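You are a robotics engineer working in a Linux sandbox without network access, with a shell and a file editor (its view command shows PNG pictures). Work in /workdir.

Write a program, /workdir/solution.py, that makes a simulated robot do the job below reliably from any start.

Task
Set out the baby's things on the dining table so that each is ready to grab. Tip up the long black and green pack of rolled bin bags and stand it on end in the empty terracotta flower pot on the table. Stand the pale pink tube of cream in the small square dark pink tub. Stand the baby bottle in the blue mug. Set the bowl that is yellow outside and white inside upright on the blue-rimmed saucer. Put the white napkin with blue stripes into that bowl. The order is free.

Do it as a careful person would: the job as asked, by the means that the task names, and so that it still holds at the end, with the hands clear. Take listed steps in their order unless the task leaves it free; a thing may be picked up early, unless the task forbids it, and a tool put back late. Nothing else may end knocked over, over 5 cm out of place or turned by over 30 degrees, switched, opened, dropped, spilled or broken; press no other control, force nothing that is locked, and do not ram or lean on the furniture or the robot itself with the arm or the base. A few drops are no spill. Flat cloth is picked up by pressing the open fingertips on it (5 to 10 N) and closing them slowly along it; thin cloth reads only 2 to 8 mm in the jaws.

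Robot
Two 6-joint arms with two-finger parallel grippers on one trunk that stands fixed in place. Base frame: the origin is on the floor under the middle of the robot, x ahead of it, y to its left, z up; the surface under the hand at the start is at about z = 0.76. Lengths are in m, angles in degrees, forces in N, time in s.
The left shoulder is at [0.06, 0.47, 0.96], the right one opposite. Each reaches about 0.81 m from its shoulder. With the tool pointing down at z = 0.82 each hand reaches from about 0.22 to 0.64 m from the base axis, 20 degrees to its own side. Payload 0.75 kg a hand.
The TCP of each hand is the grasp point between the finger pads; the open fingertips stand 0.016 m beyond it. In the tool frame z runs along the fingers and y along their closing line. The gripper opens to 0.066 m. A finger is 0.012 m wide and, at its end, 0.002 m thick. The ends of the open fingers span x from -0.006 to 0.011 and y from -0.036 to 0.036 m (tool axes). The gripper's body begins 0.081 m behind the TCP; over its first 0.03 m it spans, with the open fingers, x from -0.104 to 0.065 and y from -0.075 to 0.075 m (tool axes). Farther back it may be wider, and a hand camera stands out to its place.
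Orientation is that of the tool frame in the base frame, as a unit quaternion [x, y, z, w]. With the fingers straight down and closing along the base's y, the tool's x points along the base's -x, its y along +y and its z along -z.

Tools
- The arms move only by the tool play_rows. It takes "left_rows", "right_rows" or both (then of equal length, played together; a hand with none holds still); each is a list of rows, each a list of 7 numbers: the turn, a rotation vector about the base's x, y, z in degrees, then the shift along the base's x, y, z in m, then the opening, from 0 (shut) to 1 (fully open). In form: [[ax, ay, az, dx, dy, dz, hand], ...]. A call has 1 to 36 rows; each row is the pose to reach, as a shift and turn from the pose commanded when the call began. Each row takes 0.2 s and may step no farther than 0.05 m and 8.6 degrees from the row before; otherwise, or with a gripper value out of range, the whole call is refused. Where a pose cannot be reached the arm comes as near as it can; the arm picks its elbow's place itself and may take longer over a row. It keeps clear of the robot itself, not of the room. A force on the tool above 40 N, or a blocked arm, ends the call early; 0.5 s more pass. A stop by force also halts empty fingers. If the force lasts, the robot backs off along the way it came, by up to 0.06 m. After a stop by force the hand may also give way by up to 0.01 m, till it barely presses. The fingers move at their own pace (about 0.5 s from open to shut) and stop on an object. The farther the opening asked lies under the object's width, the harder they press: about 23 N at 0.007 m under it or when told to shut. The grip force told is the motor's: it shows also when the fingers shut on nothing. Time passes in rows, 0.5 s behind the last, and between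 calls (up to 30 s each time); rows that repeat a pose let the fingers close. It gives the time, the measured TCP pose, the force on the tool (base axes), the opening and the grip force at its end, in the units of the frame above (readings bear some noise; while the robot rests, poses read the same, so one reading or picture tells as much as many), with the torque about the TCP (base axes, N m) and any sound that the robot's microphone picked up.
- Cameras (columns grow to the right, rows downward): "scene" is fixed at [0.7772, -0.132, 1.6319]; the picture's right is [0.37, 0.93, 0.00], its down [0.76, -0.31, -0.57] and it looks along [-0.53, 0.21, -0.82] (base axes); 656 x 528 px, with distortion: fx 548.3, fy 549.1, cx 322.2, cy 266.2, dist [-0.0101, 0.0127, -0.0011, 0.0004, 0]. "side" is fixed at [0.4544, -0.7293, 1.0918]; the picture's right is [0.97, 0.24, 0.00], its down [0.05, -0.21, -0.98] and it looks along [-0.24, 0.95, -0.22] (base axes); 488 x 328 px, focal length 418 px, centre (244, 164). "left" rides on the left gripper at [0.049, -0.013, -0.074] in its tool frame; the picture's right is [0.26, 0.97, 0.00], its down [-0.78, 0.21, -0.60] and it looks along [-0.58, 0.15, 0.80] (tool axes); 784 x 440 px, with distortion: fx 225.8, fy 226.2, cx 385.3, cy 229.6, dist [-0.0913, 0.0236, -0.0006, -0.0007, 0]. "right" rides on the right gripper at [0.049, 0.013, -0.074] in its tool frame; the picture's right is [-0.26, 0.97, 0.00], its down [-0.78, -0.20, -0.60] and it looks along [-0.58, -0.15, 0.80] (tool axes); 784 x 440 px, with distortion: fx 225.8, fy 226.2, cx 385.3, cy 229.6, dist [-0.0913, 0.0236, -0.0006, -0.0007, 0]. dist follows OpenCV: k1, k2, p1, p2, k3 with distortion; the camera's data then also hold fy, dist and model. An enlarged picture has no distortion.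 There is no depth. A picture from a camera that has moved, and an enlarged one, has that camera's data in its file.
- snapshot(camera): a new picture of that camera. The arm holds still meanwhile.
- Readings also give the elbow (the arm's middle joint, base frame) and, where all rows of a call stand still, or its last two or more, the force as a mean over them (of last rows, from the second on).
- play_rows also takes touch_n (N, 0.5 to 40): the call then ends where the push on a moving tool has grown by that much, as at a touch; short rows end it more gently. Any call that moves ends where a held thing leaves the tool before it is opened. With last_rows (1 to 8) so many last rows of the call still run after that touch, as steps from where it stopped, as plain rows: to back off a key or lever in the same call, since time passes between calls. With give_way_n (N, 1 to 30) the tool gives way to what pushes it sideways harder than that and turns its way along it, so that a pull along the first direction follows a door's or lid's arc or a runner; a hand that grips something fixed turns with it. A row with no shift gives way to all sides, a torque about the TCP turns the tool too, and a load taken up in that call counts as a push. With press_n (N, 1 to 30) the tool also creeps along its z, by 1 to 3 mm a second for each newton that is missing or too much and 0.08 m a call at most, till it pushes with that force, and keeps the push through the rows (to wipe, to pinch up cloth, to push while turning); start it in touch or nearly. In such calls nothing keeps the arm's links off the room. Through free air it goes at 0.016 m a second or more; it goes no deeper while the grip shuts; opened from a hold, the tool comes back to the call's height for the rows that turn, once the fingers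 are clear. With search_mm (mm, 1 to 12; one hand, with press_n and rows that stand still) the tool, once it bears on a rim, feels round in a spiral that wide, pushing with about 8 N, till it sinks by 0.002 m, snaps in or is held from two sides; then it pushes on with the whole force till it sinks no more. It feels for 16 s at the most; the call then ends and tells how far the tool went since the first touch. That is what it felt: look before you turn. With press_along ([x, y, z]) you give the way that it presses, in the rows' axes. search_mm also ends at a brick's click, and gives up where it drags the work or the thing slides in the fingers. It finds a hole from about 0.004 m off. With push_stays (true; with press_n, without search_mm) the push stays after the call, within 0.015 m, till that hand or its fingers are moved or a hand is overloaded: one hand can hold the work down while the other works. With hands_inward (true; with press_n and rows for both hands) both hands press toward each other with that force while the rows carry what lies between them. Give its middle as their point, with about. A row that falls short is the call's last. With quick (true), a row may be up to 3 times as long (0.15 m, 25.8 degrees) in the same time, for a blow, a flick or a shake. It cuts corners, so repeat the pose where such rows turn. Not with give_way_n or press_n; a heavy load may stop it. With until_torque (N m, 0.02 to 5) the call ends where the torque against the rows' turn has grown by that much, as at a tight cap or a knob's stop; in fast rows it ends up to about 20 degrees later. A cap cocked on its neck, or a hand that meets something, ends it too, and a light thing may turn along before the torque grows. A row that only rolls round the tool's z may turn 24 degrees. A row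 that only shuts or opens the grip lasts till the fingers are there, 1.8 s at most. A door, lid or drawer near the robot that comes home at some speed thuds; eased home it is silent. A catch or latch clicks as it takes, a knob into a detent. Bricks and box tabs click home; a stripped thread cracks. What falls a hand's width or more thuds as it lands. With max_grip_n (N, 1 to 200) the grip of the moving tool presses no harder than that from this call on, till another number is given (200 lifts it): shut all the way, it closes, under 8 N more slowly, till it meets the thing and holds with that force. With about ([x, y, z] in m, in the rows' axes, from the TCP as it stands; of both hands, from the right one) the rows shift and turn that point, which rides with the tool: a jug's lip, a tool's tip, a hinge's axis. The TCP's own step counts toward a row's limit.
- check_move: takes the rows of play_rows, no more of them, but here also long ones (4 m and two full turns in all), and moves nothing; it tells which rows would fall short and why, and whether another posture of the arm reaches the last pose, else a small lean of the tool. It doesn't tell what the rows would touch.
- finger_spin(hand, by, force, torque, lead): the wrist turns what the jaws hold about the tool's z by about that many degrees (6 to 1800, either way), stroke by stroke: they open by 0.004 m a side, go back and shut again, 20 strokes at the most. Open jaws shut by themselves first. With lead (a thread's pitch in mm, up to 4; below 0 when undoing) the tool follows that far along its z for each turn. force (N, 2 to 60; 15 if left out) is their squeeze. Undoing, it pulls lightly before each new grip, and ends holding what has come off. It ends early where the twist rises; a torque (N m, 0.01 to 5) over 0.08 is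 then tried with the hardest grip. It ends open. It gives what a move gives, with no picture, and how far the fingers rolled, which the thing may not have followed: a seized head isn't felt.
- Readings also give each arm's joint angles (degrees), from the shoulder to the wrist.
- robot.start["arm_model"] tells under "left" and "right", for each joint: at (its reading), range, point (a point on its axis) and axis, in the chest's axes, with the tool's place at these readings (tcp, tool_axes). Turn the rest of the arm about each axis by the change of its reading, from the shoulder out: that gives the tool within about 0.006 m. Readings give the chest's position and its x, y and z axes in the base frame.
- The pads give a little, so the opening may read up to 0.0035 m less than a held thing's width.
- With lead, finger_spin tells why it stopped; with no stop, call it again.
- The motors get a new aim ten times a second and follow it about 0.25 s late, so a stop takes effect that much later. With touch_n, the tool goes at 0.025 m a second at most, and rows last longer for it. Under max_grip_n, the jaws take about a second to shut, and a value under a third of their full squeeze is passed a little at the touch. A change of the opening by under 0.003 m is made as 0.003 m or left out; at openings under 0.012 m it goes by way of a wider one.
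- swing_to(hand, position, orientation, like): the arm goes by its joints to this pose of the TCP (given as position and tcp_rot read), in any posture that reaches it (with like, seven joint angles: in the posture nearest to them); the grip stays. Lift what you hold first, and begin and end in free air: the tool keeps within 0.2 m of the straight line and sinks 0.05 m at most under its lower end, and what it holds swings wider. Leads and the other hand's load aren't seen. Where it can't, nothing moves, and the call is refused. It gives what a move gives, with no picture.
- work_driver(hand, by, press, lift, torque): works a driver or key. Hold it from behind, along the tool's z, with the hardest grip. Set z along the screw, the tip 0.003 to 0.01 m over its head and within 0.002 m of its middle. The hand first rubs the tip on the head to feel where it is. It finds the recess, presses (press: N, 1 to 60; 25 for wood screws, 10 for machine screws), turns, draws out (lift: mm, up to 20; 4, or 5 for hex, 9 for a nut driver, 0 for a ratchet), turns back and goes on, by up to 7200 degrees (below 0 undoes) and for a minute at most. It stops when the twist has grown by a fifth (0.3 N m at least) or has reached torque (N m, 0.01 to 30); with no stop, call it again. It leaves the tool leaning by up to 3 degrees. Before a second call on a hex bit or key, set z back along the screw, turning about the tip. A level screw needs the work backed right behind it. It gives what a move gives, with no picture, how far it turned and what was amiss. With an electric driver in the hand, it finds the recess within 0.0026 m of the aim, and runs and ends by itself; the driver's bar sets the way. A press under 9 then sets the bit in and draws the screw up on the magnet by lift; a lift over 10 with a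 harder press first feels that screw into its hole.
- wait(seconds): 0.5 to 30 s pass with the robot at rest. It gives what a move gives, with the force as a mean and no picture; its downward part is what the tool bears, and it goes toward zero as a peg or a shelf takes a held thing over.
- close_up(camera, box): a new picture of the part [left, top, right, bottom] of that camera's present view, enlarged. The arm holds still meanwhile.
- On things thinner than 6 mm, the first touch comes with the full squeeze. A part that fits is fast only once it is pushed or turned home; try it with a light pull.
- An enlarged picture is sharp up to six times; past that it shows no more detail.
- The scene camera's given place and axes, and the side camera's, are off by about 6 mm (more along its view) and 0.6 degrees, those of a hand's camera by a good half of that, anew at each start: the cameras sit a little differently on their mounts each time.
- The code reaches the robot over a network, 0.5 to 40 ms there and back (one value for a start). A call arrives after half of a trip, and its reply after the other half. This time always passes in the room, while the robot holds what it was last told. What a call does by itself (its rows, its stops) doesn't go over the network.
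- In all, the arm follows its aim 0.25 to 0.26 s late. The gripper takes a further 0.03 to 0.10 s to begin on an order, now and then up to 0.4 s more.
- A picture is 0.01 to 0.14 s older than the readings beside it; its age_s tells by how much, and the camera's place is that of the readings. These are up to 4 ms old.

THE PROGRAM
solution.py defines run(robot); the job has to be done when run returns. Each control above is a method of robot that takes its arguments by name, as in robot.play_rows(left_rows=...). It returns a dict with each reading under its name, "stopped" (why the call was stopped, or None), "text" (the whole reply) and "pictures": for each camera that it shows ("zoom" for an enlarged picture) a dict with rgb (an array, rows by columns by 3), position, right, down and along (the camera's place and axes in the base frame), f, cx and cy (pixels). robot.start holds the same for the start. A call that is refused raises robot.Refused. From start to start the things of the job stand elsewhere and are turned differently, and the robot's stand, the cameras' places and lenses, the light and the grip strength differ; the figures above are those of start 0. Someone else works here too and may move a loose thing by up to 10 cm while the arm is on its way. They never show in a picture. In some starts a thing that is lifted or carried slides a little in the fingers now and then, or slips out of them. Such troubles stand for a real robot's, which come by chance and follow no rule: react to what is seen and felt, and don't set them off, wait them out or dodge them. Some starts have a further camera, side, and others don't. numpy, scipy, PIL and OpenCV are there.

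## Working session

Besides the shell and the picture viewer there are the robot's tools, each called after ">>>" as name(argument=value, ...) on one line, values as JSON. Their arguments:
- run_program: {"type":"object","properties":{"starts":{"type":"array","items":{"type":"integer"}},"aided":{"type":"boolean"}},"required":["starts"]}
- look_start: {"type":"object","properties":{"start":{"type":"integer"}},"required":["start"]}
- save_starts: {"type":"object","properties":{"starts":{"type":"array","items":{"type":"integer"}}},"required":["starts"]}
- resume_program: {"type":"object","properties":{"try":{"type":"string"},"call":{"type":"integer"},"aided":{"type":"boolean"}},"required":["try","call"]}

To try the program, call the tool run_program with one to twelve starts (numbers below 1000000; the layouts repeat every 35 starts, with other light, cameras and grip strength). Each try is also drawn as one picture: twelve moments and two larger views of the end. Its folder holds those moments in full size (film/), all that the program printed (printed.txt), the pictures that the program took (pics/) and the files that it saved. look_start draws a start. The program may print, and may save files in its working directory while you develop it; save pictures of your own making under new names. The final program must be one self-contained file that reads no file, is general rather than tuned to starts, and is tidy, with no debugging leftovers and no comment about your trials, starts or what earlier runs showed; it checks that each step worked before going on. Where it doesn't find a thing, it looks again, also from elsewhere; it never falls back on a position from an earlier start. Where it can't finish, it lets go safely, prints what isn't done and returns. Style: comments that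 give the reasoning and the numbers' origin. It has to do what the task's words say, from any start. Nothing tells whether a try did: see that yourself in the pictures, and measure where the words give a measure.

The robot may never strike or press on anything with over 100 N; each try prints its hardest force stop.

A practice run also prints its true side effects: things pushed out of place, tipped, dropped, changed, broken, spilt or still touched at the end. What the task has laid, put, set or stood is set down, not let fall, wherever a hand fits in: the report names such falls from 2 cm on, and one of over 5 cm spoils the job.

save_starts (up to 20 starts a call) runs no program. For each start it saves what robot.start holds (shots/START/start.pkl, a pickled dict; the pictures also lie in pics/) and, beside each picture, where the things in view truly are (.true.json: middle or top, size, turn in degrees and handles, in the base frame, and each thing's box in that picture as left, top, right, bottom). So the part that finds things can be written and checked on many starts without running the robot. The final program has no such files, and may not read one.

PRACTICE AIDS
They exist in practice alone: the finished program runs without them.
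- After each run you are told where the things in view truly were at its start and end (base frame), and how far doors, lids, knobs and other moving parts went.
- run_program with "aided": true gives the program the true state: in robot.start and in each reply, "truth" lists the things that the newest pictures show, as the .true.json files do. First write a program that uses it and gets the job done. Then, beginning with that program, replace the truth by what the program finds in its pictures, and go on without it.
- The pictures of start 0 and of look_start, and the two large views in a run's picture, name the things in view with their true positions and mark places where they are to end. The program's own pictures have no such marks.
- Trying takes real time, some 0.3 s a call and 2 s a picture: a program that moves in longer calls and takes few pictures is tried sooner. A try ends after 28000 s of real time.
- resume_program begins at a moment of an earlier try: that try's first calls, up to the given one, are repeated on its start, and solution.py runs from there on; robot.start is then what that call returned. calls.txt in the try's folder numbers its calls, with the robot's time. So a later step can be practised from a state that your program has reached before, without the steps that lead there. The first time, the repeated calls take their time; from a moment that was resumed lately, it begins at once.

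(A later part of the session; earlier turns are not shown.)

```bash
cd /workdir && cat src/d_plan.py
```

```text
# ----------------------------------------------------------------- planning

# Room to keep free beyond the shapes above: the mug's handle, whichever way it points, and the bottle's neck.
KEEP_OFF = {"mug": [Part(rings((50, 18), (70, 38), (70, 60), (52, 77), n=16))], "bottle": [Part(rings((27, 80), (24, 120), n=16))]}
BODY_SKIN = np.vstack([skin(points, 0.02) for points in HAND_BODY])
FOREARM_SKIN = skin(FOREARM, 0.025)
SKINS = {name: np.vstack([skin(part.points, 0.015) for part in parts if part.planes is not None])
         for name, parts in SHAPES.items()}

# For each thing: where it goes, the height of its foot there, and its grip force in N.
JOBS = {"tube": ("tub", 0.004, 12), "bottle": ("mug", 0.011, 20), "pack": ("pot", 0.007, 30), "bowl": ("saucer", 0.010, 30)}
STAND_OFF = 0.06        # the hand comes and leaves along its fingers by this much
LIFT = 0.03
YAWS = np.arange(0, 360, 10)
TOO_TIGHT = 100         # a cost from which a move would touch something


def hand_skin(width):
    return np.vstack([BODY_SKIN] + [skin(points, 0.012) for points in fingers(width)])


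def unease(clearance):
    """Cost of passing this near to something; places are known to some 3 mm."""
    return 20 * np.exp(-np.maximum(clearance, -0.005) / 0.008) + 100 * (clearance < 0.002)


class Room:
    """Distance to the nearest obstacle, up to FAR, on a grid over the table."""
    CELL, FAR = 0.004, 0.044
    LOW, SIZE = np.array([0.0, -0.4, 0.75]), np.array([190, 270, 70])

    def __init__(self, things):
        axes = [(low + self.CELL * np.arange(n)).astype(np.float32) for low, n in zip(self.LOW, self.SIZE)]
        x, y, z = np.meshgrid(*axes, indexing="ij", sparse=True)
        plate = np.hypot(np.maximum(x - PLATE_EDGE[0], 0), np.maximum(z - PLATE_EDGE[1], 0))
        # The far side of the table is taken by a plant and, toward the wall on the left, by soft toys.
        beyond = np.minimum(np.minimum(0.72 - x, 0.65 - y), np.maximum(0.61 - x, 0.38 - y))
        # The table's height is known exactly, so a third of the usual distance will do there.
        self.grid = np.minimum(np.minimum(plate, 3 * (z - TABLE)), np.minimum(beyond, self.FAR))
        for thing in things:
            for part in SHAPES[thing.name] + KEEP_OFF.get(thing.name, []):
                if part.planes is not None:
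                    corners = thing.pose.apply(part.points)
                    region = tuple(map(slice, self.cell(corners.min(0) - self.FAR), self.cell(corners.max(0) + self.FAR)))
                    points = np.stack(np.meshgrid(*(a[r] for a, r in zip(axes, region)), indexing="ij"), -1)
                    self.grid[region] = np.minimum(self.grid[region], part.distance(thing.pose.local(points)))

    def cell(self, points):
        return np.clip(((points - self.LOW) / self.CELL + 0.5).astype(int), 0, self.SIZE - 1)

    def clearance(self, poses, points):
        return self.grid[tuple(np.moveaxis(self.cell(poses.apply(points)), -1, 0))].min(-1)

    def cost(self, side, poses, points):
        """Cost of each of an array of tool poses: infinite out of reach; high near obstacles and joint limits,
        with the arm stretched, and with the forearm rolled, where the wrist's play makes the hand's pose less sure."""
        q = joints(poses, side)
        margin = joint_margin(q)
        cost = np.full(len(q), np.inf)
        for some in np.array_split(np.flatnonzero(margin > 0), 1 + len(q) // 500):
            clear = np.minimum(self.clearance(poses[some], points), self.clearance(links(q[some], side)[1], FOREARM_SKIN))
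            cost[some] = unease(clear) + 2 * np.exp(-margin[some] / np.radians(6)) + 0.7 * abs(q[some, 3])
        return cost + np.exp((STRAINED - q[:, 2]) / np.radians(7))

    def visit_cost(self, side, tools, points, rise):
        """Cost of coming to the tool poses along the fingers and of rising from them, or the other way round."""
        cost = self.cost(side, tools, points)
        some = np.flatnonzero(cost < np.inf)
        for by in (STAND_OFF / 2, STAND_OFF):
            cost[some] = np.maximum(cost[some], self.cost(side, tools[some].backed(by), points))
        cost[some] += self.cost(side, tools[some].shifted(rise * UP), points)
        return cost


def end_for_end(name):
    return Pose(HEIGHT[name] * UP, turn("x", 180))


def footings(thing):
    """Frames with the origin at the end that is to be the foot and z toward the other end; x is up
    where the thing lies. Only the pack may stand on either end."""
    ends = [thing.pose, thing.pose * end_for_end(thing.name)]
    if not thing.lying:
        return [min(ends, key=lambda end: end.p[2])]
    return [end * Pose(R=turn("z", np.degrees(np.arctan2(end.R[2, 1], end.R[2, 0]))))
            for end in ends[:1 + (thing.name == "pack")]]


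def grip_poses(height, around, tilt, flip=0):
    """Tool poses on a thing's axis. At tilt 0 the fingers point to the foot, at 90 square across the axis."""
    return Pose(height[:, None] * UP, turn("z", around) @ turn("y", tilt) @ DOWN @ turn("z", flip))


# The pack is held on the full roll, far enough up to keep the fingers over the pot's rim and its end
# clear of the palm; the bottle by its collar; the tube near its top.
GRIP_HEIGHTS = {"pack": [0.133, 0.143], "bottle": [0.124], "tube": [0.092]}


def grips(name, lying):
    """Ways to hold a thing, in the frame of its footing: the tool poses as it is taken and as it is
    carried, the cost of each, and the opening to come with."""
    tilts = np.arange(-90, 91, 7.5)
    if name == "bowl":      # the wall 9 mm under the rim, where it leans out by 16 degrees
        around, tilt, flip = grid(YAWS, tilts[abs(tilts) < 55], [0, 180])
        wall = Pose(R=turn("z", around)) * Pose((0, 0.061, 0.056), turn("x", -16))
        poses = wall * grip_poses(0 * tilt, 0, tilt, flip)
        return poses, poses, (tilt / 25) ** 2, np.full(len(tilt), 0.036)
    if lying:
        # Held lightly near one end, a lying thing swings down between the pads as that end is raised;
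        # only the tube is too light for that. The camera had best be on the side that sees it (flip 0).
        around, tilt, last, flip, height = grid(np.arange(-15, 16, 5), tilts[tilts >= 45], [30, 45], [0, 180], GRIP_HEIGHTS[name])
        last = tilt if name == "tube" else last
        back = max(0.024 - LYING[name][1], 0)       # keeps the fingertips off the table
        taken, held = (grip_poses(height, around, each, flip).backed(back) for each in (tilt, last))
        cost, width = (around / 15) ** 2 + flip / 60 + ((tilt - last) / 60) ** 2, np.full(len(tilt), WIDEST)
    else:
        around, tilt, height = grid(np.arange(0, 360, 15 if name == "bottle" else 90), tilts, GRIP_HEIGHTS[name])
        taken = held = grip_poses(height, around, tilt)
        across = (name == "tube") & (around % 180 == 0)     # across its thickness the tube has twice the play
        cost, width = (tilt / 50) ** 2 + 2.0 * ~across, np.where(across, 0.056, WIDEST)
    for poses in (taken, held):
        cost = cost + unease(np.min([part.distance(poses.apply(BODY_SKIN)).min(-1) for part in SHAPES[name][:2]], 0)) / 2
    return taken, held, cost, width


def tipping(thing, footing, taken, held):
    """Tool poses, straight up, that raise a lying thing to 65 degrees while its foot stays on the table.

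    First it swings in the fingers, while gravity's lever is long; then the hand turns with it."""
    angles = np.linspace(0, 65, 9)
    turned = footing * Pose(R=turn("y", angles))
    lowest = turned.apply(footing.local(thing.pose.apply(SKINS[thing.name])))[..., 2].min(1)
    swing = taken.step_to(held)
    tools = turned * taken.stepped(np.minimum(np.radians(angles) / (np.linalg.norm(swing[:3]) + 1e-6), 1)[:, None] * swing)
    return Pose(tools.p[0] + (tools.p[:, 2] - tools.p[0, 2] + lowest[0] - lowest)[:, None] * UP, tools.R)


def hover_height(name):
    """Height above its seat at which the thing's foot clears the rim by 20 mm."""
    return HEIGHT[JOBS[name][0]] - JOBS[name][1] + 0.02


def seats(name):
    """The ways in which the thing's footing can end, in its holder's frame. The pack cannot stand free on its
    sealed edge: it is leant against the pot's rim, with its foot toward that side so that it stays steep."""
    yaw, toward = grid(YAWS, [-1, 1] if name == "pack" else [0])
    return Pose(JOBS[name][1] * UP, turn("z", yaw)) * Pose(np.outer(toward, [0.01, 0, 0]), turn("y", 9 * toward))


class Plan:
    """One way to take a thing: the arm and its opening, the thing's footing (in its own frame), and the
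    tool's pose on that footing as the thing is taken and as it is carried."""

    def __init__(self, cost=np.inf, side=None, width=None, footing=None, taken=None, held=None):
        self.cost, self.side, self.width = cost, side, width
        self.footing, self.taken, self.held = footing, taken, held

    def grasp(self, thing):
        return thing.pose * self.footing * self.taken

    def raising(self, thing):
        """Tool poses from the grasp until the thing is on end, with its foot still where it rests."""
        if thing.lying:
            return tipping(thing, thing.pose * self.footing, self.taken, self.held)
        return stack([self.grasp(thing)] * 2)


def taking_costs(thing, room, choices, failed=()):
    """For each arm, footing and opening, the cost of all the grips; those like a failed plan's cost more."""
    taken, _, own_cost, widths = choices
    for side in SHOULDER:
        for footing in footings(thing):
            for width in np.unique(widths):
                these = np.flatnonzero((widths == width) & (own_cost < 20))
                tools = footing * taken[these]
                cost = own_cost[these] + room.visit_cost(side, tools, hand_skin(width), LIFT)
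                for plan in failed:
                    cost += 4 * (plan.side == side) * (abs(tools.R - plan.grasp(thing).R).max((1, 2)) < 0.25)
                order = np.argsort(cost)
                yield side, footing, width, these[order], cost[order]


def plan_move(thing, holder, room, failed=()):
    """The cheapest way to take the thing and to set it into its holder."""
    name, best = thing.name, Plan()
    taken, held, _, _ = choices = grips(name, thing.lying)
    for side, footing, width, these, cost in taking_costs(thing, room, choices, failed):
        points = hand_skin(width)
        for k, so_far in zip(these[:60], cost):
            if so_far + 1 >= best.cost:
                break
            plan = Plan(so_far, side, width, thing.pose.inv() * footing, taken[k], held[k])
            path, placed = plan.raising(thing), holder.pose * seats(name) * held[k]
            swing = abs(joints(placed, side) - joints(path[-1], side)).max(1)
            plan.cost += (room.visit_cost(side, placed, points, hover_height(name)) + 0.5 * swing).min()
            plan.cost += room.cost(side, path[1:], points).max() if thing.lying else 0
            best = min(best, plan, key=lambda each: each.cost)
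    return best


# Where a lying thing is pinched to draw it out: tilts, heights from its footing, and how far short of its axis.
PINCHES = {"pack": ([60, 75, 90], [0.105, 0.125, 0.145], [0.008, 0.012]),
           "bottle": ([60, 90, 120], [0.015, 0.04, 0.07, 0.124], [0.004, 0.012]),
           "tube": ([60, 90, 120], [0.015, 0.055, 0.095], [0.012])}


def plan_drag(thing, room, failed=()):
    """Close to the base plate or to other things there is no room to take a lying thing and tip it up.
    A shallow, slanting pinch anywhere along it is enough to draw it out. Returns that pinch and where to take it."""
    name, best = thing.name, Plan()
    around, flip, tilt, height, back = grid(np.arange(-40, 41, 5), [0, 180], *PINCHES[name])
    pinches = grip_poses(height, around, tilt, flip).backed(back)
    cost = (around / (10 if name == "tube" else 30)) ** 2 + 200 * back + 20 * abs(height - HEIGHT[name] / 2)
    choices = pinches, pinches, cost, np.full(len(back), WIDEST if name == "bottle" else 0.06)
    for side, footing, width, these, cost in taking_costs(thing, room, choices, failed):
        if cost[0] < best.cost:
            best = Plan(cost[0], side, width, thing.pose.inv() * footing, pinches[these[0]])
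    if best.cost > TOO_TIGHT:
        return Plan(), None
    pinch, body = best.grasp(thing), thing.pose.apply(SKINS[name])
    yaw, dx, dy = grid([-40, -20, -10, 0, 10, 20, 40], np.arange(-0.07, 0.071, 0.01), np.arange(-0.08, 0.081, 0.02))
    goals = Pose(pinch.p + np.c_[dx, dy, 0 * dx], turn("z", yaw) @ pinch.R)
    body = pinch.local(body[body[:, 2] > TABLE + 0.012])
    cost = 30 * np.hypot(dx, dy) + abs(yaw) / 20 + room.visit_cost(best.side, goals, hand_skin(best.width), LIFT) / 2
    for poses in (pinch.stepped(pinch.step_to(goals) / 2), goals):
        cost += (unease(room.clearance(poses, body)) + room.cost(best.side, poses, hand_skin(0.05))) / 2
    choices = grips(name, True)
    few = np.argsort(cost)[:50]
    later = [min(each[0] for *_, each in taking_costs(Body(goals[k] * pinch.inv() * thing.pose, name), room, choices)) for k in few]
    return best, goals[few[np.argmin(cost[few] + 2 * np.array(later))]]


def within_reach(poses, side, stretch=STRETCH):
    """The poses, drawn level toward the shoulder as far as the arm's length asks."""
    wrist = poses.backed(TO_TCP).p - SHOULDER[side]
    allowed = np.sqrt(np.maximum(stretch ** 2 - wrist[..., 2:] ** 2, 1e-4))
    return poses.shifted(wrist * [1, 1, 0] * np.minimum(allowed / np.linalg.norm(wrist[..., :2], axis=-1, keepdims=True) - 1, 0))


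def plan_route(side, start, end, room, points):
    """A path up, across and down: the lowest and shortest that keeps the points (tool frame) clear.

    The hand turns as it would with all joints running evenly, so no joint meets its limit on the way."""
    s = np.linspace(0, 1, 30)[:, None]
    turned = links(joints(start, side) * (1 - s) + joints(end, side) * s, side)[2].R
    aside = np.sin(np.pi * s) * unit(np.cross(UP, end.p - start.p))
    best = (np.inf, None)
    for bulge in (0, 0.05, -0.05, 0.1, -0.1, 0.15, -0.15):
        level = Pose(start.p * (1 - s) + end.p * s + bulge * aside, turned)
        lowest = level.apply(points)[..., 2:].min(1)
        for floor, stretch in zip(*grid(TABLE + np.arange(0.035, 0.26, 0.02), [STRETCH, EASY_STRETCH])):
            across = within_reach(level.shifted(np.maximum(floor - lowest, 0) * UP), side, stretch)
            path = stack([*straight(start, across[0])[:-1], *across, *straight(across[-1], end)[1:]])
            lengths = np.linalg.norm(np.diff(path.p, axis=0), axis=1)
            cost = np.minimum(room.cost(side, path, points), 1000)[1:]
            jump = abs(np.diff(joints(path, side), axis=0)).max()
            total = (cost * (lengths + 0.002)).sum() / 0.05 + 8 * lengths.sum() + 1000 * (jump > 0.6)
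            best = min(best, (total, path), key=lambda pair: pair[0])
    return best
```

```bash
cd /workdir && cat src/e_world.py
```

```text
# ------------------------------------------------------------ what is where

# Things in the order in which they are sought: those of a colour of their own first.
PLAIN, OTHERS = ["pot", "tub", "tissue box", "mug", "tube", "bottle"], ["saucer", "bowl", "pack"]
# How far from the middle of its holder's opening (m) and how far from upright (degrees) a thing can be when it is in.
PLAY = {"tube": (0.04, 35), "bottle": (0.02, 16), "pack": (0.045, 35), "bowl": (0.014, 9)}
FOUND, SURE = 0.33, 0.62        # merits; wrong places stay under the first, clear views reach the second


def middle(thing):
    return thing.pose.apply(HEIGHT[thing.name] / 2 * UP)


def swung(thing):
    """Poses that a held thing can take by swinging about the closing line and sliding down."""
    swing, slide = grid(np.arange(-60, 61, 5), [0, 0.008, 0.016, 0.024])
    poses = thing.carrier.pose * Pose(R=turn("y", swing)) * thing.place
    return poses.backed(slide * np.sign(thing.pose.R[2, 2]))


def in_holder(name, holder):
    """Poses of a thing that stands or leans in its holder, whichever way it is turned."""
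    lean, toward, yaw = grid({"pack": [0, 10, 20], "tube": [0, 15], "bottle": [0, 6], "bowl": [0]}[name],
                             np.arange(0, 360, 45), np.arange(0, SYMMETRY.get(name, 1), 30))
    keep = (lean > 0) | (toward == 0)
    return (holder.pose * Pose(JOBS[name][1] * UP, turn("z", toward) @ turn("y", lean) @ turn("z", yaw - toward)))[keep]


class World:
    """The poses of all things, cameras and hands, kept up to date from pictures."""

    def __init__(self, robot):
        self.robot, self.things, self.views = robot, {}, []
        self.moves = 0          # counts the times that a thing turned out to be elsewhere
        self.lost = {}          # things as they were when they slipped from the hand or from sight
        self.napkin_stowed = False
        pictures = robot.start["pictures"]
        self.arms = {side: Arm(robot, side) for side in SHOULDER}
        self.cameras = [Body(camera_pose(pictures[name]), name) for name in ("scene", "side") if name in pictures]
        # The task sheet's figures for the cameras; for the joints, what adds up to its 2 to 6 degrees.
        self.doubt = Doubt({camera: np.diag(np.r_[np.radians([0.6] * 3), 0.005, 0.005, 0.01] ** 2) for camera in self.cameras})
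        for arm in self.arms.values():
            self.doubt.reset(arm, np.diag(np.radians([1.5, 2, 2.5, 3, 3.5, 2.5]) ** 2))
            self.seat_camera(arm, pictures[arm.name])

    def all(self, *but):
        return [thing for name, thing in self.things.items() if name not in but]

    def missing(self):
        return [name for name in PLAIN + OTHERS if name not in self.things]

    def lose(self, name):
        self.lost[name] = self.things.pop(name)
        self.lost[name].hand_to(None)

    def undone(self):
        return [name for name in JOBS if not self.seated(name)] + ["napkin"] * (not self.napkin_stowed)

    @staticmethod
    def seat_camera(arm, picture):
        """Find how the hand's camera truly sits, from the fingertips in its picture."""
        view, tips = View(picture, Body(arm.pose), arm.mount), Body(arm.pose, "fingers")
        fit([view], [tips], [tips], Doubt({tips: tips.spread(0.35, 3.5)}), (5, 3, 2, 1))
        arm.mount = tips.pose.inv() * view.pose

    def view(self, body):
        picture = self.robot.snapshot(camera=body.name)["pictures"][body.name]
        view = View(picture, body, body.mount if isinstance(body, Arm) else Pose())
        for arm in self.arms.values():
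            for points in map(arm.pose.apply, fingers(arm.width)) if arm is body else arm.pieces():
                view.cover(points, 7 if arm is body else 3)
        return view

    def survey(self):
        """The first look: find what is plain to see from above, then line up each further camera on that."""
        views = self.views = [self.view(body) for body in self.cameras + list(self.arms.values())]
        for name in PLAIN:
            self.seek(name, views[:1])
        for count in range(2, len(views) + 1):
            newest = views[count - 1]
            fit(views[:count], self.all(), self.all(), self.doubt, (20, 12, 6), {newest.body: aim(newest, self.all())})
        for arm in self.arms.values():
            arm.travelled = np.zeros(6)
        self.review(PLAIN)

    def look(self, arm, *watched):
        """Correct all poses from new pictures of the fixed cameras and of this hand's.

        The watched things are those that the hand is about to meet: they are checked more strictly."""
        for each in self.arms.values():     # the joints' offsets change with the posture
            self.doubt.widen(each, np.diag((np.radians(0.1) + 0.025 * np.minimum(each.travelled, 0.8)) ** 2))
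            each.travelled = np.zeros(6)
        for thing in self.all():
            self.doubt.widen(thing, thing.leeway(3 if thing.carrier is arm or thing.name in watched else 0.7))
        self.views = [self.view(body) for body in self.cameras + [arm]]
        fit(self.views, self.all(), self.all(), self.doubt, (22, 14, 8, 4, 2))
        self.review(watched)

    def review(self, watched):
        """Seek anew what is still missing, or does not show where it should."""
        changed = False
        for name in PLAIN + OTHERS:
            if name in self.things:
                shown = np.array([support([view], self.things[name], self.all()) for view in self.views])
                share, total = shown[shown[:, 1] > 5].T
                if not len(share) or (np.average(share, weights=total) > 0.6 if name in watched else share.max() > 0.45):
                    continue
            changed |= self.seek(name, self.views)
        if changed:
            fit(self.views, self.all(), self.all(), self.doubt, (10, 5, 2))

    def whereabouts(self, name, views):
        """The ways in which a thing can be placed, the likeliest first: each a carrier and some poses."""
        thing, holder = self.things.get(name), self.things.get(JOBS[name][0]) if name in JOBS else None
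        if thing and isinstance(thing.carrier, Arm):
            yield thing.carrier, [rough_fit(name, swung(thing)[part::4], np.zeros((1, 3)), views)[1] for part in range(4)]
            return
        if thing:
            yield thing.carrier, [thing.pose]
        last = thing or self.lost.get(name)
        if holder and last:
            yield holder, [rough_fit(name, in_holder(name, holder), square(0.02), views)[1]]
        for near in [middle(last), None] if last else [None]:
            for lying in [name == "pack"] + [True] * (name in ("tube", "bottle") and len(views) > 1):
                yield None, on_table(name, views, lying, near)

    def seek(self, name, views):
        """Search for a thing, and take it to be where it fits clearly better than at its old place."""
        thing, others, found = self.things.get(name), self.all(name), None
        score = max(FOUND, merit(views, thing, self.all()) + 0.06) if thing else FOUND
        # What was put in its holder and still shows its colour there is given up only for a clear sight of it elsewhere.
        settled = thing and thing.carrier and not absent(views, thing, self.all())
        for carrier, poses in self.whereabouts(name, views):
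            fits, candidate = best_of(name, poses, carrier, views, others)
            if fits > max(score, SURE if settled and not carrier else 0):
                if np.prod(support([view for view in views if view.steep], candidate, others + [candidate])) > 6:
                    score, found = fits, candidate
            if found and score > SURE:
                break
        if found:
            last = thing or self.lost.get(name)
            # The tube's two ends look alike; but it topples away from its foot, and the way that it leant.
            if name == "tube" and found.lying and last:
                if found.pose.R[:, 2] @ (last.pose.apply(HEIGHT[name] * UP) + middle(found) - 2 * last.pose.p) < 0:
                    found.place = found.place * end_for_end(name)
            thing = self.things.setdefault(name, found)
            self.moves += thing is found or apart(thing.pose, found.pose) > 0.01
            thing.carrier, thing.place = found.carrier, found.place
            self.doubt.reset(thing, thing.leeway(6 if thing.carrier else 25))
        return found is not None

    def lose_doubtful(self):
        """Give up the places that the newest pictures contradict, so that those things are sought from elsewhere."""
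        for thing in self.all(*[each.carrier.name for each in self.all() if each.carrier]):
            share, total = support(self.views, thing, self.all())
            if total > 20 and share < (0.3 if absent(self.views, thing, self.all()) else 0.12):
                self.lose(thing.name)

    def seated(self, name):
        """Whether the thing stands in (or on) its holder: foot down, near the middle, and steep enough."""
        holder, height, _ = JOBS[name]
        if name not in self.things or holder not in self.things or isinstance(self.things[name].carrier, Arm):
            return False
        foot = self.things[holder].pose.inv() * min(footings(self.things[name]), key=lambda end: end.p[2])
        off, lean = PLAY[name]
        at_rim = foot.apply((HEIGHT[holder] - height) * UP)
        return np.hypot(*at_rim[:2]) < off and foot.p[2] < height + 0.018 and foot.R[2, 2] > np.cos(np.radians(lean))

    def stripes(self, height, hidden_by):
        """Points of a level plane where the newest pictures show thin blue lines on white."""
        points = np.stack(np.meshgrid(np.arange(0.19, 0.72, 0.002), np.arange(-0.3, 0.6, 0.002), height), -1)[:, :, 0]
        found = np.zeros(points.shape[:2], bool)
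        for view in (view for view in self.views if view.steep):
            masked = copy.copy(view)
            masked.free = view.free.copy()
            for thing in hidden_by:
                for part in SHAPES[thing.name]:
                    masked.cover(thing.pose.apply(part.points), 3)
            uv = view.project(points)
            tone = sample(view.tone, uv)
            # A stripe is 5 mm wide and lowers both colour ratios; the tablecloth's green stitches only the first.
            ground = cv2.morphologyEx(tone[..., :2], cv2.MORPH_CLOSE, np.ones((8, 8)))
            white = (abs(ground - [0.04, 0.0]) < [0.12, 0.16]).all(2) & (tone[..., 2] > -1.1)
            line = white & (ground - tone[..., :2] > [0.07, 0.035]).all(2) & (tone[..., :2].max(2) < 0)
            line &= sample(masked.free, uv) > 0.99
            _, pieces, sizes, _ = cv2.connectedComponentsWithStats(line.astype(np.uint8))
            found |= line & (sizes[pieces, cv2.CC_STAT_AREA] >= 20)
        return points, found

    def napkin(self):
        """Points all over the napkin where it lies on the table; none if it is not seen there."""
        points, found = self.stripes(TABLE + 0.004, self.all())
        cloth = cv2.morphologyEx(found.astype(np.uint8), cv2.MORPH_CLOSE, np.ones((21, 21)))    # stripes are 31 mm apart
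        count, patches = cv2.connectedComponents(cv2.morphologyEx(cloth, cv2.MORPH_OPEN, np.ones((7, 7))))
        sizes = np.bincount(patches[found & (patches > 0)], minlength=count)
        return points[(patches == sizes.argmax()) & (sizes.max() > 100)]        # one stripe covers about 130 cells

    def napkin_at_bowl(self):
        """From the hand's picture of the bowl from above: the share of its opening that shows stripes, and the
        cloth that lies out over the rim, as level offsets from the middle, each times the area that it stands for."""
        view = self.views[-1]
        angle, radius = np.meshgrid(np.radians(np.arange(0, 360, 3)), np.arange(0.01, 0.11, 0.001))
        outward = np.stack([np.cos(angle), np.sin(angle), 0 * angle], -1)
        uv = view.project(self.things["bowl"].pose.p + HEIGHT["bowl"] * UP + radius[..., None] * outward)
        seen = sample(view.free, uv) > 0.99
        stripes = seen & (sample(view.like("stripe"), uv) > 0.5)
        # The yellow rim parts the white inside from the tablecloth's pale border, except where cloth covers it.
        pale = seen & (sample(view.like("napkin"), uv) > 0.5) & (cv2.dilate(stripes.astype(np.uint8), np.ones((33, 11))) > 0)
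        over = np.minimum.accumulate(pale | (radius < 0.06)) & (radius > 0.067)
        area = radius * np.radians(3) * 0.001
        return np.average(stripes[radius < 0.06], weights=area[radius < 0.06]), (outward * area[..., None])[over]
```

```bash
cd /workdir && cat src/f_job.py
```

```text
# ------------------------------------------------------------------ the job

# An idle hand waits over the base plate, out of the other arm's way and of the cameras' view of the table.
REST = {side: Pose((0.17, 0.32 * sign, 1.06), turn("z", -40 * sign) @ DOWN) for side, sign in (("left", 1), ("right", -1))}
# Places to look from for a thing that is not found; they are above anything on the table.
LOOKOUTS = [(side, Pose((x, y, 1.04), turn("z", yaw) @ DOWN)) for side, x, y, yaw in (
    ("left", 0.19, 0.16, -10), ("right", 0.20, -0.12, 10), ("left", 0.33, 0.34, -20), ("right", 0.36, -0.05, 30))]
# What the opening reads with the thing in the fingers; shut on nothing it reads under EMPTY.
GRIP_WIDTH = {"tube": (0.015, 0.05), "bottle": (0.04, 0.059), "pack": (0.035, 0.058), "bowl": (0.0012, 0.02)}
EMPTY = 0.0005
LIGHT_GRIP = 9          # N: holds the pack's weight several times over, but lets it swing
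NAPKIN_HANGS = 0.33     # a fold or two open as it is lifted, and it hangs up to 0.25 m; the bowl's rim adds 0.07
TRIES = 5


def attempt(step, *arguments):
    """Run a step; returns whether it went through."""
    try:
        step(*arguments)
    except Trouble as trouble:
        print("Trouble:", trouble)
        return False
    return True


def held_by(world, arm):
    return [thing for thing in world.all() if thing.carrier is arm]


def travel(world, arm, goal):
    """Take the hand, and what it holds, to a pose along a clear route."""
    load = held_by(world, arm)
    room = Room([thing for thing in world.all() if thing not in load])
    points = np.vstack([hand_skin(arm.width if load else max(arm.width, arm.opening * WIDEST))]
                       + [thing.place.apply(SKINS[thing.name]) for thing in load])
    arm.follow(plan_route(arm.name, arm.pose, goal, room, points)[1], 0.02 if load else 0.03)


def rest(world, arm):
    if arm.miss(REST[arm.name]) > 0.05:
        arm.opening = 1.0
        travel(world, arm, REST[arm.name])


def use(world, side):
    """The arm on that side, once the other one is out of its way."""
    rest(world, world.arms["right" if side == "left" else "left"])
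    return world.arms[side]


def look_around(world, satisfied):
    for side, pose in LOOKOUTS:
        if not satisfied():
            arm = use(world, side)
            travel(world, arm, pose)
            world.look(arm)


def require(world, *names):
    """Look for whatever is missing, as it may be in the way; the named things cannot be done without."""
    look_around(world, lambda: not world.missing())
    for name in set(names) & set(world.missing()):
        raise Trouble("the %s is not found" % name)


def reach(world, thing, plan):
    """Bring the open hand round the thing, looking on the way. False if the plan no longer holds."""
    arm, planned, moves = use(world, plan.side), plan.grasp(thing), world.moves
    arm.opening = plan.width / WIDEST
    travel(world, arm, within_reach(planned.backed(STAND_OFF).shifted(LIFT * UP), arm.name))
    for distance in (STAND_OFF, STAND_OFF / 2, 0):
        world.look(arm, thing.name)
        if world.moves > moves or apart(planned, plan.grasp(thing)) > 0.025:
            if not distance:
                arm.go(arm.pose.backed(STAND_OFF / 2))
            return False
        arm.go(plan.grasp(thing).backed(distance), tries=1 if distance else 5)
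    if arm.miss(plan.grasp(thing)) > 0.008:
        raise Trouble("the hand did not get to the " + thing.name)
    return True


def grip(arm, name, force):
    arm.set_width(0, max_grip_n=force)
    low, high = GRIP_WIDTH[name]
    if not low < arm.width < high:
        raise Trouble("the fingers did not close on the " + name)


def check_hold(arm, name):
    if arm.width < EMPTY:
        raise Slip("the %s is not in the fingers" % name)


def release(world, arm, thing, width, carrier=None):
    arm.set_width(width)
    thing.hand_to(carrier)
    world.doubt.reset(thing, thing.leeway(6))
    arm.go(arm.pose.backed(STAND_OFF))
    world.look(arm, thing.name)


def draw_out(world, thing, plan, goal):
    """Slide a lying thing to where the fingers can get round it."""
    arm, step = world.arms[plan.side], plan.grasp(thing).step_to(goal)
    if reach(world, thing, plan):
        grip(arm, thing.name, min(JOBS[thing.name][2], 15))
        start = arm.pose
        arm.go(plan.grasp(thing).stepped(step).shifted(0.001 * UP), 0.006, tries=2)
        step = start.step_to(arm.pose) * [0, 0, 1, 1, 1, 0]
        thing.place = start.stepped(step) * start.inv() * thing.pose
        release(world, arm, thing, plan.width)


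def approach(world, name, tried):
    """Plan how to take the thing and bring the hand round it. Plans that were tried before are avoided."""
    drags = []
    for _ in range(7):
        thing, holder, room = world.things[name], world.things[JOBS[name][0]], Room(world.all(name))
        plan = plan_move(thing, holder, room, tried)
        if thing.lying and plan.cost > 25 and len(drags) < 3:
            drag, goal = plan_drag(thing, room, drags)
            if drag.cost + 10 < plan.cost and apart(drag.grasp(thing), goal) > 0.005:
                drags.append(drag)
                draw_out(world, thing, drag, goal)
                continue
        if plan.cost > TOO_TIGHT:
            raise Trouble("there is no room to take the " + name)
        tried.append(plan)
        if reach(world, thing, plan):
            return plan
        tried.pop()
    raise Trouble("the %s does not stay in place" % name)


def set_down(world, thing, plan):
    """Carry the thing over its holder, line it up by eye, lower it and let go."""
    name, arm = thing.name, world.arms[plan.side]
    holder, hover = world.things[JOBS[name][0]], hover_height(name)

    def goal(seat, height=0.0):
        return (holder.pose * seat * (thing.place * plan.footing).inv()).shifted(height * UP)

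    def above(seat):
        return (arm.pose.p - goal(seat).p)[2]

    def off(seat):
        """How far the foot is from over its seat, and half a millimetre more for each degree of wrong lean."""
        step = (thing.pose * plan.footing).step_to(holder.pose * seat)
        return np.linalg.norm(step[3:5]) + 0.03 * np.linalg.norm(step[:3])

    seat, entered = None, max(hover - 0.035, 0.01)
    for _ in range(9):
        check_hold(arm, name)
        world.look(arm, name, *[holder.name] * (seat is not None))
        if seat is None or off(seat) > 0.025:
            goals = goal(seats(name))
            cost = Room(world.all(name)).visit_cost(arm.name, goals, hand_skin(plan.width), hover)
            if cost.min() > TOO_TIGHT:
                raise Trouble("the %s cannot be set down as it is held" % name)
            seat = seats(name)[np.argmin(cost + 0.5 * abs(joints(goals, arm.name) - arm.q).max(1))]
            travel(world, arm, goal(seat, hover))
        elif off(seat) < 0.008 and above(seat) < entered + 0.008:
            break
        else:
            # In stages, so that a thing that did land on the rim is not pressed on it: over the rim, just inside.
            arm.go(goal(seat, entered if off(seat) < 0.005 else hover - 0.008), 0.008, tries=2)
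    else:
        raise Trouble("the %s would not line up with the %s" % (name, holder.name))
    arm.go(goal(seat, 0.004), 0.008)
    arm.go(goal(seat, -0.003), 0.004)
    check_hold(arm, name)
    if above(seat) > 0.012:
        raise Trouble("the %s does not go down" % name)
    release(world, arm, thing, plan.width, holder)


def put_back(world, thing, plan, path):
    """Leave a held thing on the table, the way it was raised, at the nearest place that is clear."""
    arm, room = world.arms[plan.side], Room(world.all(thing.name))
    body = (path[-1] * thing.place).apply(SKINS[thing.name])
    path = path.shifted((TABLE - body[:, 2].min()) * UP)
    shifts = np.c_[tuple(grid(np.arange(-0.2, 0.21, 0.02), np.arange(-0.2, 0.21, 0.02), [0.0]))]
    resting_skin = (path[0] * (plan.footing * plan.taken).inv()).apply(SKINS[thing.name])
    cost = (20 * np.linalg.norm(shifts, axis=1) + room.visit_cost(arm.name, path[0].shifted(shifts), hand_skin(plan.width), LIFT)
            + unease(room.clearance(Pose(shifts), resting_skin[resting_skin[:, 2] > TABLE + 0.012])))
    path = path.shifted(shifts[cost.argmin()])
    travel(world, arm, path[-1].shifted(LIFT * UP))
    arm.go(path[-1], 0.006, tries=2)
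    arm.set_width(0, rows=1, max_grip_n=LIGHT_GRIP)
    arm.follow(path[::-1], 0.008)


def set_out(world, name, tried):
    """Take one of the solid things, tip it up if it lies, and stand it in its holder."""
    require(world, name, JOBS[name][0])
    if world.seated(name):
        return
    plan = approach(world, name, tried)
    arm, thing, force = world.arms[plan.side], world.things[name], JOBS[name][2]
    path, lying = plan.raising(thing), thing.lying
    grip(arm, name, LIGHT_GRIP if lying else force)
    thing.hand_to(arm)
    world.doubt.reset(thing, thing.leeway(3))
    for attempt in range(3):
        try:
            if lying and not attempt:
                arm.follow(path, 0.01)
                arm.go(path[-1])
                thing.place = (plan.footing * plan.held).inv()
            else:
                arm.go(within_reach(arm.pose.shifted(LIFT * UP), arm.name), 0.01)
            if lying:
                arm.set_width(0, rows=1, max_grip_n=force)
            return set_down(world, thing, plan)
        except Trouble as trouble:
            if isinstance(trouble, Slip) or thing.carrier is not arm:
                raise
            print("Trying again:", trouble)
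    put_back(world, thing, plan, path)
    raise Trouble("the %s was put back, to be taken another way" % name)


def hand_over(world, arm, place, height, across=None):
    """The easiest pose with the fingers straight down at a place, closing along `across` if that is given."""
    poses = Pose(place * [1, 1, 0] + height * UP, turn("z", YAWS) @ DOWN)
    in_bowl = "bowl" in world.things and np.linalg.norm((place - world.things["bowl"].pose.p)[:2]) < 0.03
    cost = Room(world.all("bowl", "saucer") if in_bowl else world.all()).visit_cost(arm.name, poses, hand_skin(WIDEST), 0.1)
    cost += 0.5 * abs(joints(poses, arm.name) - arm.q).max(1)
    if across is not None:
        cost += 12 * np.linalg.norm(np.cross(poses.R[..., 1], across), axis=1)
    if cost.min() > TOO_TIGHT:
        raise Trouble("there is no room for the hand at the napkin")
    return poses[cost.argmin()]


def pinch_off_table(world, arm):
    """Gather the napkin in its middle, along its length: across its width the folds make it too stiff."""
    pose = None
    for _ in range(5):
        look_around(world, lambda: len(world.napkin()))
        cloth = world.napkin()
        if not len(cloth):
            raise Trouble("the napkin is not found")
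        lengthwise = np.linalg.svd(cloth - cloth.mean(0), full_matrices=False)[2][0]
        last, pose = pose, hand_over(world, use(world, arm.name), cloth.mean(0), TABLE + 0.024, lengthwise)
        if last is not None and apart(last, pose) < 0.04:
            break
        arm.opening = 1.0
        travel(world, arm, pose.shifted(0.1 * UP))
        world.look(arm)
    else:
        raise Trouble("the napkin does not stay in place")
    arm.go(pose.shifted(0.02 * UP))
    arm.go(pose)
    # A second stroke gathers it further and catches more layers, so that it opens less when lifted.
    for stroke in range(4):
        if stroke:
            arm.play(np.zeros((4, 6)), 1.0)
        arm.play(np.zeros((8, 6)), 1.0, press_n=8)
        arm.play(np.zeros((17, 6)), np.maximum(1 - np.arange(1, 18) / 14, 0), press_n=8, max_grip_n=200)
        if stroke and arm.width > EMPTY:
            break


def pinch_in_bowl(world, arm, toward):
    """Take hold of the folds that stand up in the bowl, with the fingertips just clear of its floor."""
    bowl = world.things["bowl"].pose.p
    arm.opening = 0.05 / WIDEST
    pose = hand_over(world, arm, bowl + 0.008 * toward, bowl[2] + 0.031, toward)
    travel(world, arm, pose.shifted(0.09 * UP))
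    arm.go(pose, 0.008, tries=2)
    arm.set_width(0, rows=6, max_grip_n=200)


def inspect_bowl(world, arm):
    """Look into the bowl from above. Returns whether the napkin shows in it, and the way it hangs out, if it does."""
    for _ in range(3):
        bowl = world.things["bowl"].pose.p
        pose = hand_over(world, arm, bowl, bowl[2] + 0.04).shifted(0.18 * UP)
        arm.opening = 1.0
        travel(world, arm, pose)
        world.look(arm, "bowl")
        if np.linalg.norm(world.things["bowl"].pose.p - bowl) < 0.02:
            break
    share, outside = world.napkin_at_bowl()
    # Stripes cover a fifth of the cloth. A corner over the rim is some 5 cm2; a flap down the outside, 30.
    inside, hangs_out = share > 0.03, np.linalg.norm(outside, axis=1).sum() > 0.0014
    world.napkin_stowed = inside and not hangs_out
    return inside, unit(outside.sum(0)) if hangs_out else np.zeros(3)


def lower_napkin(world, arm, aside):
    """Lift the pinched napkin until it hangs free, and let it down into the bowl until the pinch is near its floor."""
    arm.go(within_reach(arm.pose.shifted((TABLE + NAPKIN_HANGS - arm.pose.p[2]) * UP), arm.name), 0.02)
    for _ in range(3):
        check_hold(arm, "napkin")
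        bowl = world.things["bowl"].pose.p
        pose = hand_over(world, arm, bowl, bowl[2] + 0.04)
        travel(world, arm, pose.shifted((NAPKIN_HANGS - 0.04) * UP + aside))
        world.look(arm)
        if np.linalg.norm(world.things["bowl"].pose.p - bowl) < 0.015:
            break
    check_hold(arm, "napkin")
    arm.go(pose.shifted(0.1 * UP + aside), 0.015)
    arm.go(pose.shifted(world.things["bowl"].pose.p - bowl))


def stow_napkin(world, tried):
    """Put the napkin into the bowl, or put it in anew if it hangs out."""
    require(world, "bowl")
    arm = use(world, "left")        # that side of the table holds the napkin and the saucer
    inside, hangs_out = inspect_bowl(world, arm) if tried else (False, np.zeros(3))
    if world.napkin_stowed:
        return
    tried.append(inside and not (tried[-1] and len(world.napkin())))       # where one way failed, the other is next
    if tried[-1]:
        pinch_in_bowl(world, arm, hangs_out)
    else:
        pinch_off_table(world, arm)
    check_hold(arm, "napkin")
    taken = arm.pose
    # A part that hung out before is likely to hang to that side again, so the hand keeps to the other.
    if not attempt(lower_napkin, world, arm, -0.02 * hangs_out) and arm.width > EMPTY:
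        travel(world, arm, taken.shifted(0.02 * UP))
    arm.set_width(0.04)
    arm.go(within_reach(arm.pose.shifted(0.1 * UP), arm.name))
    inspect_bowl(world, arm)


def get_clear(world, arm):
    """Open the hand and draw it back or up, whichever is freer. What it held has to be found again."""
    arm.set_width(min(max(arm.width + 0.025, arm.opening * WIDEST), WIDEST))
    room, points = Room(world.all()), hand_skin(arm.width)
    ways = [straight(arm.pose, within_reach(arm.pose.backed(back).shifted((STAND_OFF - back) * UP), arm.name))
            for back in (STAND_OFF, STAND_OFF / 2, 0)]
    for thing in held_by(world, arm):
        world.lose(thing.name)
    arm.follow(min(ways, key=lambda way: np.minimum(room.cost(arm.name, way, points), 200).sum()), 0.01)
    arm.go(within_reach(arm.pose.shifted(STAND_OFF * UP), arm.name), 0.02)


def stand_back(world, in_trouble):
    """Take both hands to rest and look at everything."""
    for arm in world.arms.values():
        if held_by(world, arm) or in_trouble and arm.pose.p[2] < TABLE + 0.22:
            get_clear(world, arm)
    for arm in world.arms.values():
        rest(world, arm)
    for arm in world.arms.values():
        world.look(arm, *JOBS)
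    world.lose_doubtful()


def run(robot):
    world = World(robot)
    for arm in world.arms.values():
        attempt(rest, world, arm)
    world.survey()
    tried, tries = {name: [] for name in [*JOBS, "napkin"]}, dict.fromkeys([*JOBS, "napkin"], 0)

    def pending():
        return [name for name in world.undone() if tries[name] < TRIES]

    while pending():
        # What has failed waits for the rest, which may make room for it; the napkin needs the bowl in place.
        name = min(pending(), key=lambda each: TRIES if each == "napkin" else tries[each])
        tries[name] += 1
        if name == "napkin":
            went_through = attempt(stow_napkin, world, tried[name])
        else:
            world.napkin_stowed &= name != "bowl"
            went_through = attempt(set_out, world, name, tried[name])
        if not went_through or not pending():
            for in_trouble in (not went_through, True, True):
                if attempt(stand_back, world, in_trouble):
                    break
    print("Not done: " + ", ".join(world.undone()) if world.undone() else "All five things are set out.")
```

```bash
cd /workdir && cat dev/debug.py; cat dev/q2.py; cat dev/x_cal.py; cat build.sh
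```

```text
# ======================= development wrapper (not part of the final program)
import pickle as _pk, traceback as _tb, time as _time
np.set_printoptions(precision=1, suppress=True, linewidth=200)
_NAMES={'roll of bin bags':'pack','flower pot':'pot','hand cream tube':'tube','sponge caddy':'tub','baby bottle':'bottle','tea mug':'mug','breakfast bowl':'bowl','saucer':'saucer','tissue box':'tissue box','napkin':'napkin'}
_L=open('log.txt','w',buffering=1); _D={'truth':{}, 'n':0, 't':0, 'moves':[], 'looks':0, 'calls':0}
def _log(*a): print('%5.1f #%d'%(_D['t'],_D['calls']),*a,file=_L)
class _Spy:
    def __init__(s,r): s.r=r; s.start=r.start; s.Refused=r.Refused; s._t(r.start)
    def _t(s,o):
        _D['t']=o.get('t',_D['t'])
        for t in o.get('truth',[]) or []:
            if t['name'] in _NAMES: _D['truth'][_NAMES[t['name']]]=dict(t,n=_D['looks'])
    def __getattr__(s,k):
        f=getattr(s.r,k)
        def g(**kw):
            _D['calls']+=1; t0=_time.time(); o=f(**kw); s._t(o); _D.setdefault('real',{}).setdefault(k+kw.get('camera',''),[]).append(_time.time()-t0)
            if k=='play_rows' and (o['stopped'] or any('short' in x or 'reach' in x for x in o) or 'sound' in o['text'].lower() or 0): _log('REPLY',[(x,o[x]) for x in o if 'reach' in x],o['text'].replace('\n',' | ')[:(900 if 'press_n' in kw else 330)])
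            return o
        return g
def _mid(t): return t.pose.apply(np.array([0,0,HEIGHT[t.name]/2]))
def _draw(view,things):
    im=np.clip(view.rgb[...,::-1]*(0.6+0.4*view.free[...,None]),0,255).astype(np.uint8).copy()
    for t in traces([view],things,things):
        off,fits=t.match(3)
        for u,o,f,sc in zip(t.uv,off,fits,t.scale):
            cv2.circle(im,tuple((u*16).astype(int).tolist()),16,(0,255,0) if f>.3 and abs(o)<1.3+.8*sc else (0,0,255),-1,cv2.LINE_AA,4)
    return im
_look=World.look
def _look2(self,arm,*a,**k):
    _D['looks']+=1; before=arm.pose; st={n:(t.pose,t.carrier and t.carrier.name) for n,t in self.things.items()}
    _look(self,arm,*a,**k); views=self.views
    s=before.step_to(arm.pose); txt=''
    ref=[]
    for n,t in self.things.items():
        T=_D['truth'].get(n)
        if T and 'centre' in T and T['n']==_D['looks']:
            c=np.array(T['centre'],float)
            if n=='mug': c[:2]-=.0143*np.array([np.cos(np.radians(T['yaw'])),np.sin(np.radians(T['yaw']))])
            ref.append((n,_mid(t)-c,T))
    m=np.median([r[1] for r in ref],0)*[1,1,0] if ref else 0
    for n,e,T in ref:
        t=self.things[n]
        if t.carrier or np.linalg.norm((e-m)[:2])>.003: txt+=' | %s%s err %s tilt %.0f/%s z %.3f'%(n,'*' if t.carrier else '',(e-m)*1000,np.degrees(np.arccos(min(1,abs(t.pose.R[2,2])))),T.get('tilt'),T['centre'][2])
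    for n,t in self.things.items():
        if t.carrier: txt+=' sup %s %.2f/%d'%((n,)+support(views,t,self.all()))
    _log('look',_D['looks'],arm.name,'hand by',np.degrees(s[:3]),s[3:]*1000,'shift',np.round(m*1000,0),txt)
    ims=[_draw(v,self.all()) for v in views]; H=max(i.shape[0] for i in ims)
    cv2.imwrite('look%03d.jpg'%_D['looks'],np.hstack([np.pad(i,((0,H-i.shape[0]),(0,0),(0,0))) for i in ims]),[1,80])
World.look=_look2
_survey=World.survey
def _survey2(self):
    _survey(self); views=self.views
    _log('survey',' '.join('%s %.2f'%(n,merit(views,t,self.all())) for n,t in self.things.items()),'MISSING' if self.missing() else '',self.missing() or '')
    ims=[_draw(v,self.all()) for v in views]; H=max(i.shape[0] for i in ims)
    cv2.imwrite('look000.jpg',np.hstack([np.pad(i,((0,H-i.shape[0]),(0,0),(0,0))) for i in ims]),[1,80])
World.survey=_survey2
_seek=World.seek
def _seek2(self,name,views):
    old=self.things.get(name); m=old and merit(views,old,self.all()); old=old and _mid(old); t0=_time.process_time(); r=_seek(self,name,views)
    if old is not None: _log('seek',name,'%.2f'%m,'%.1fs'%(_time.process_time()-t0),*(('->%.2f'%merit(views,self.things[name],self.all()),'by',(_mid(self.things[name])-old)*1000,'tilt %.0f'%np.degrees(np.arccos(min(1,abs(self.things[name].pose.R[2,2]))))) if r else ('kept',)))
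    elif not r or _D['looks']: _log('seek',name,'found' if r else 'not found',r and _mid(self.things[name])*1000)
    return r
World.seek=_seek2
_follow=Arm.follow
def _follow2(self,path,pace,*a,**k):
    q0,l0=self.q.copy(),self.lead.copy()
    try: return _follow(self,path,pace,*a,**k)
    finally:
        s=path[-1].step_to(self.pose); want=joints(path[-1],self.name)-self.offset
        _D['moves'].append((self.name,q0,l0,want,self.lead.copy(),self.q.copy(),self.width))
        _log('  move',self.name,'to',path[-1].p*1000,'tilt %.0f'%np.degrees(np.arccos(-path[-1].R[2,2].clip(-1,1))),'len %.0f'%(1000*np.linalg.norm(np.diff(path.p,axis=0),axis=1).sum()),'top %.0f'%(1000*path.p[:,2].max()),'err',np.degrees(s[:3]),s[3:]*1000,'w %.1f'%(self.width*1000))
Arm.follow=_follow2
_sw=Arm.set_width
def _sw2(self,width,*a,**k):
    p=self.pose; r=_sw(self,width,*a,**k); _log('  width %.0f -> %.1f'%(width*1000,self.width*1000),'force',r[self.name+'_grasp_force'],'hand moved',(self.pose.p-p.p)*1000); return r
Arm.set_width=_sw2
_pm=plan_move
def plan_move(thing,*a,**k):
    p=_pm(thing,*a,**k); _log('PLAN',thing.name,p.side,'cost %.1f'%p.cost,p.side and (p.grasp(thing).R[:,2]*100,p.taken.p*1000,p.held.R[:,2]*100,p.width)); return p
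_pr=plan_route
def plan_route(*a,**k):
    r=_pr(*a,**k)
    if r[0]>15: _log('  route cost %.1f'%r[0])
    return r
_nab=World.napkin_at_bowl
def _nab2(self):
    r=_nab(self); _log('BOWL share %.3f out %.1f cm2'%(r[0],1e4*np.linalg.norm(r[1],axis=1).sum()),r[1].sum(0)*1e4,'table',len(self.napkin()),_D['truth'].get('napkin',{}).get('corners')); return r
World.napkin_at_bowl=_nab2
_ho=hand_over
def hand_over(*a):
    r=_ho(*a); _log('  hand_over',r.p*1000,'closing',r.R[:,1]); return r
_play=Arm.play
def _play2(self,*a,**k):
    r=_play(self,*a,**k)
    if 'press_n' in k: _log('  press',self.pose.p*1000,'w %.1f'%(self.width*1000),r[self.name+'_wrist_force'])
    return r
Arm.play=_play2
_print=print
def print(*a,**k):
    _print(*a,**k)
    if 'file' not in k: _log('PRINT',*a)
_run=run
def run(robot):
    t0=_time.time()
    try: _run(_Spy(robot))
    except Exception: _log(_tb.format_exc()); print(_tb.format_exc()[-600:])
    _pk.dump(_D,open('dbg.pkl','wb')); _log('END real %.0f s'%(_time.time()-t0),{k:(len(v),round(sum(v))) for k,v in _D.get('real',{}).items()})
import sys; sys.path.insert(0,'dev')
from P import *; from sheet import sheet
COLOURS['dark']=[((-9,0.7),(-0.5,0.6),(-9,-0.75))]
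def seat(pics,colour,sub,reaches=(8,5,3,2,1),mode='max'):
    for part in SHAPES['fingers'][:2]: part.colour=colour
    p0,P,R,_=pics[0]; pose=Pose(P,R); mount=pose.inv()*camera_pose(p0)
    pic=dict(p0); st=np.array([pics[k][0]['rgb'] for k in sub])
    pic['rgb']=st.max(0)
    view,tips=View(pic,Body(pose),mount),Body(pose,'fingers')
    fit([view],[tips],[tips],Doubt({tips:tips.spread(0.35,3.5)}),reaches)
    s=Pose().step_to(pose.inv()*tips.pose)
    return s[3:]*1000,support([view],tips,[tips])[0],draw(view,[tips])
if __name__=='__main__':
    ims=[]
    for f in sorted(glob.glob('runs/024_*/cal.pkl')):
        D=pickle.load(open(f,'rb'))
        for side,pics in D.items():
            o=[seat(pics,'black',[0],(5,3,2,1))]+[seat(pics,'dark',s) for s in ([0,1,2,3,4,5],[0,1,2,3],[0,1,4],[4],[5])]
            print(f[9:16],side[0],*['%s %.2f |'%(np.round(a,1),b) for a,b,_ in o]); ims.append(o[1][2][100:340,200:580])
    sheet(ims[:12],4,'view/d.png')


def run(robot):
    world = World(robot); out = {}
    for arm in world.arms.values():
        arm.mount = arm.pose.inv() * camera_pose(robot.start["pictures"][arm.name])
        out[arm.name] = [(robot.start["pictures"][arm.name], arm.pose.p, arm.pose.R, arm.width)]
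    for arm in world.arms.values():
        rest(world, arm)
    for side, poses in (("left", [(0.19, 0.16, -10), (0.33, 0.34, -20), (0.22, 0.22, -35), (0.22, 0.22, 10)]),
                        ("right", [(0.20, -0.12, 10), (0.36, -0.05, 30), (0.22, -0.07, 45), (0.22, -0.07, 20)])):
        arm = use(world, side)
        out[side].append((robot.snapshot(camera=side)["pictures"][side], arm.pose.p, arm.pose.R, arm.width))
        for x, y, yaw in poses:
            travel(world, arm, Pose((x, y, 1.04), turn("z", yaw) @ DOWN))
            out[side].append((robot.snapshot(camera=side)["pictures"][side], arm.pose.p, arm.pose.R, arm.width))
    _pk.dump(out, open("cal.pkl", "wb"))
#!/bin/bash
cd /workdir
if [ "$1" = final ]; then cat src/[a-z]_*.py > solution.py; else cat src/[a-z]_*.py $1 dev/debug.py > solution.py; fi
python3 -c "import ast;ast.parse(open('solution.py').read())" && wc -l solution.py
```

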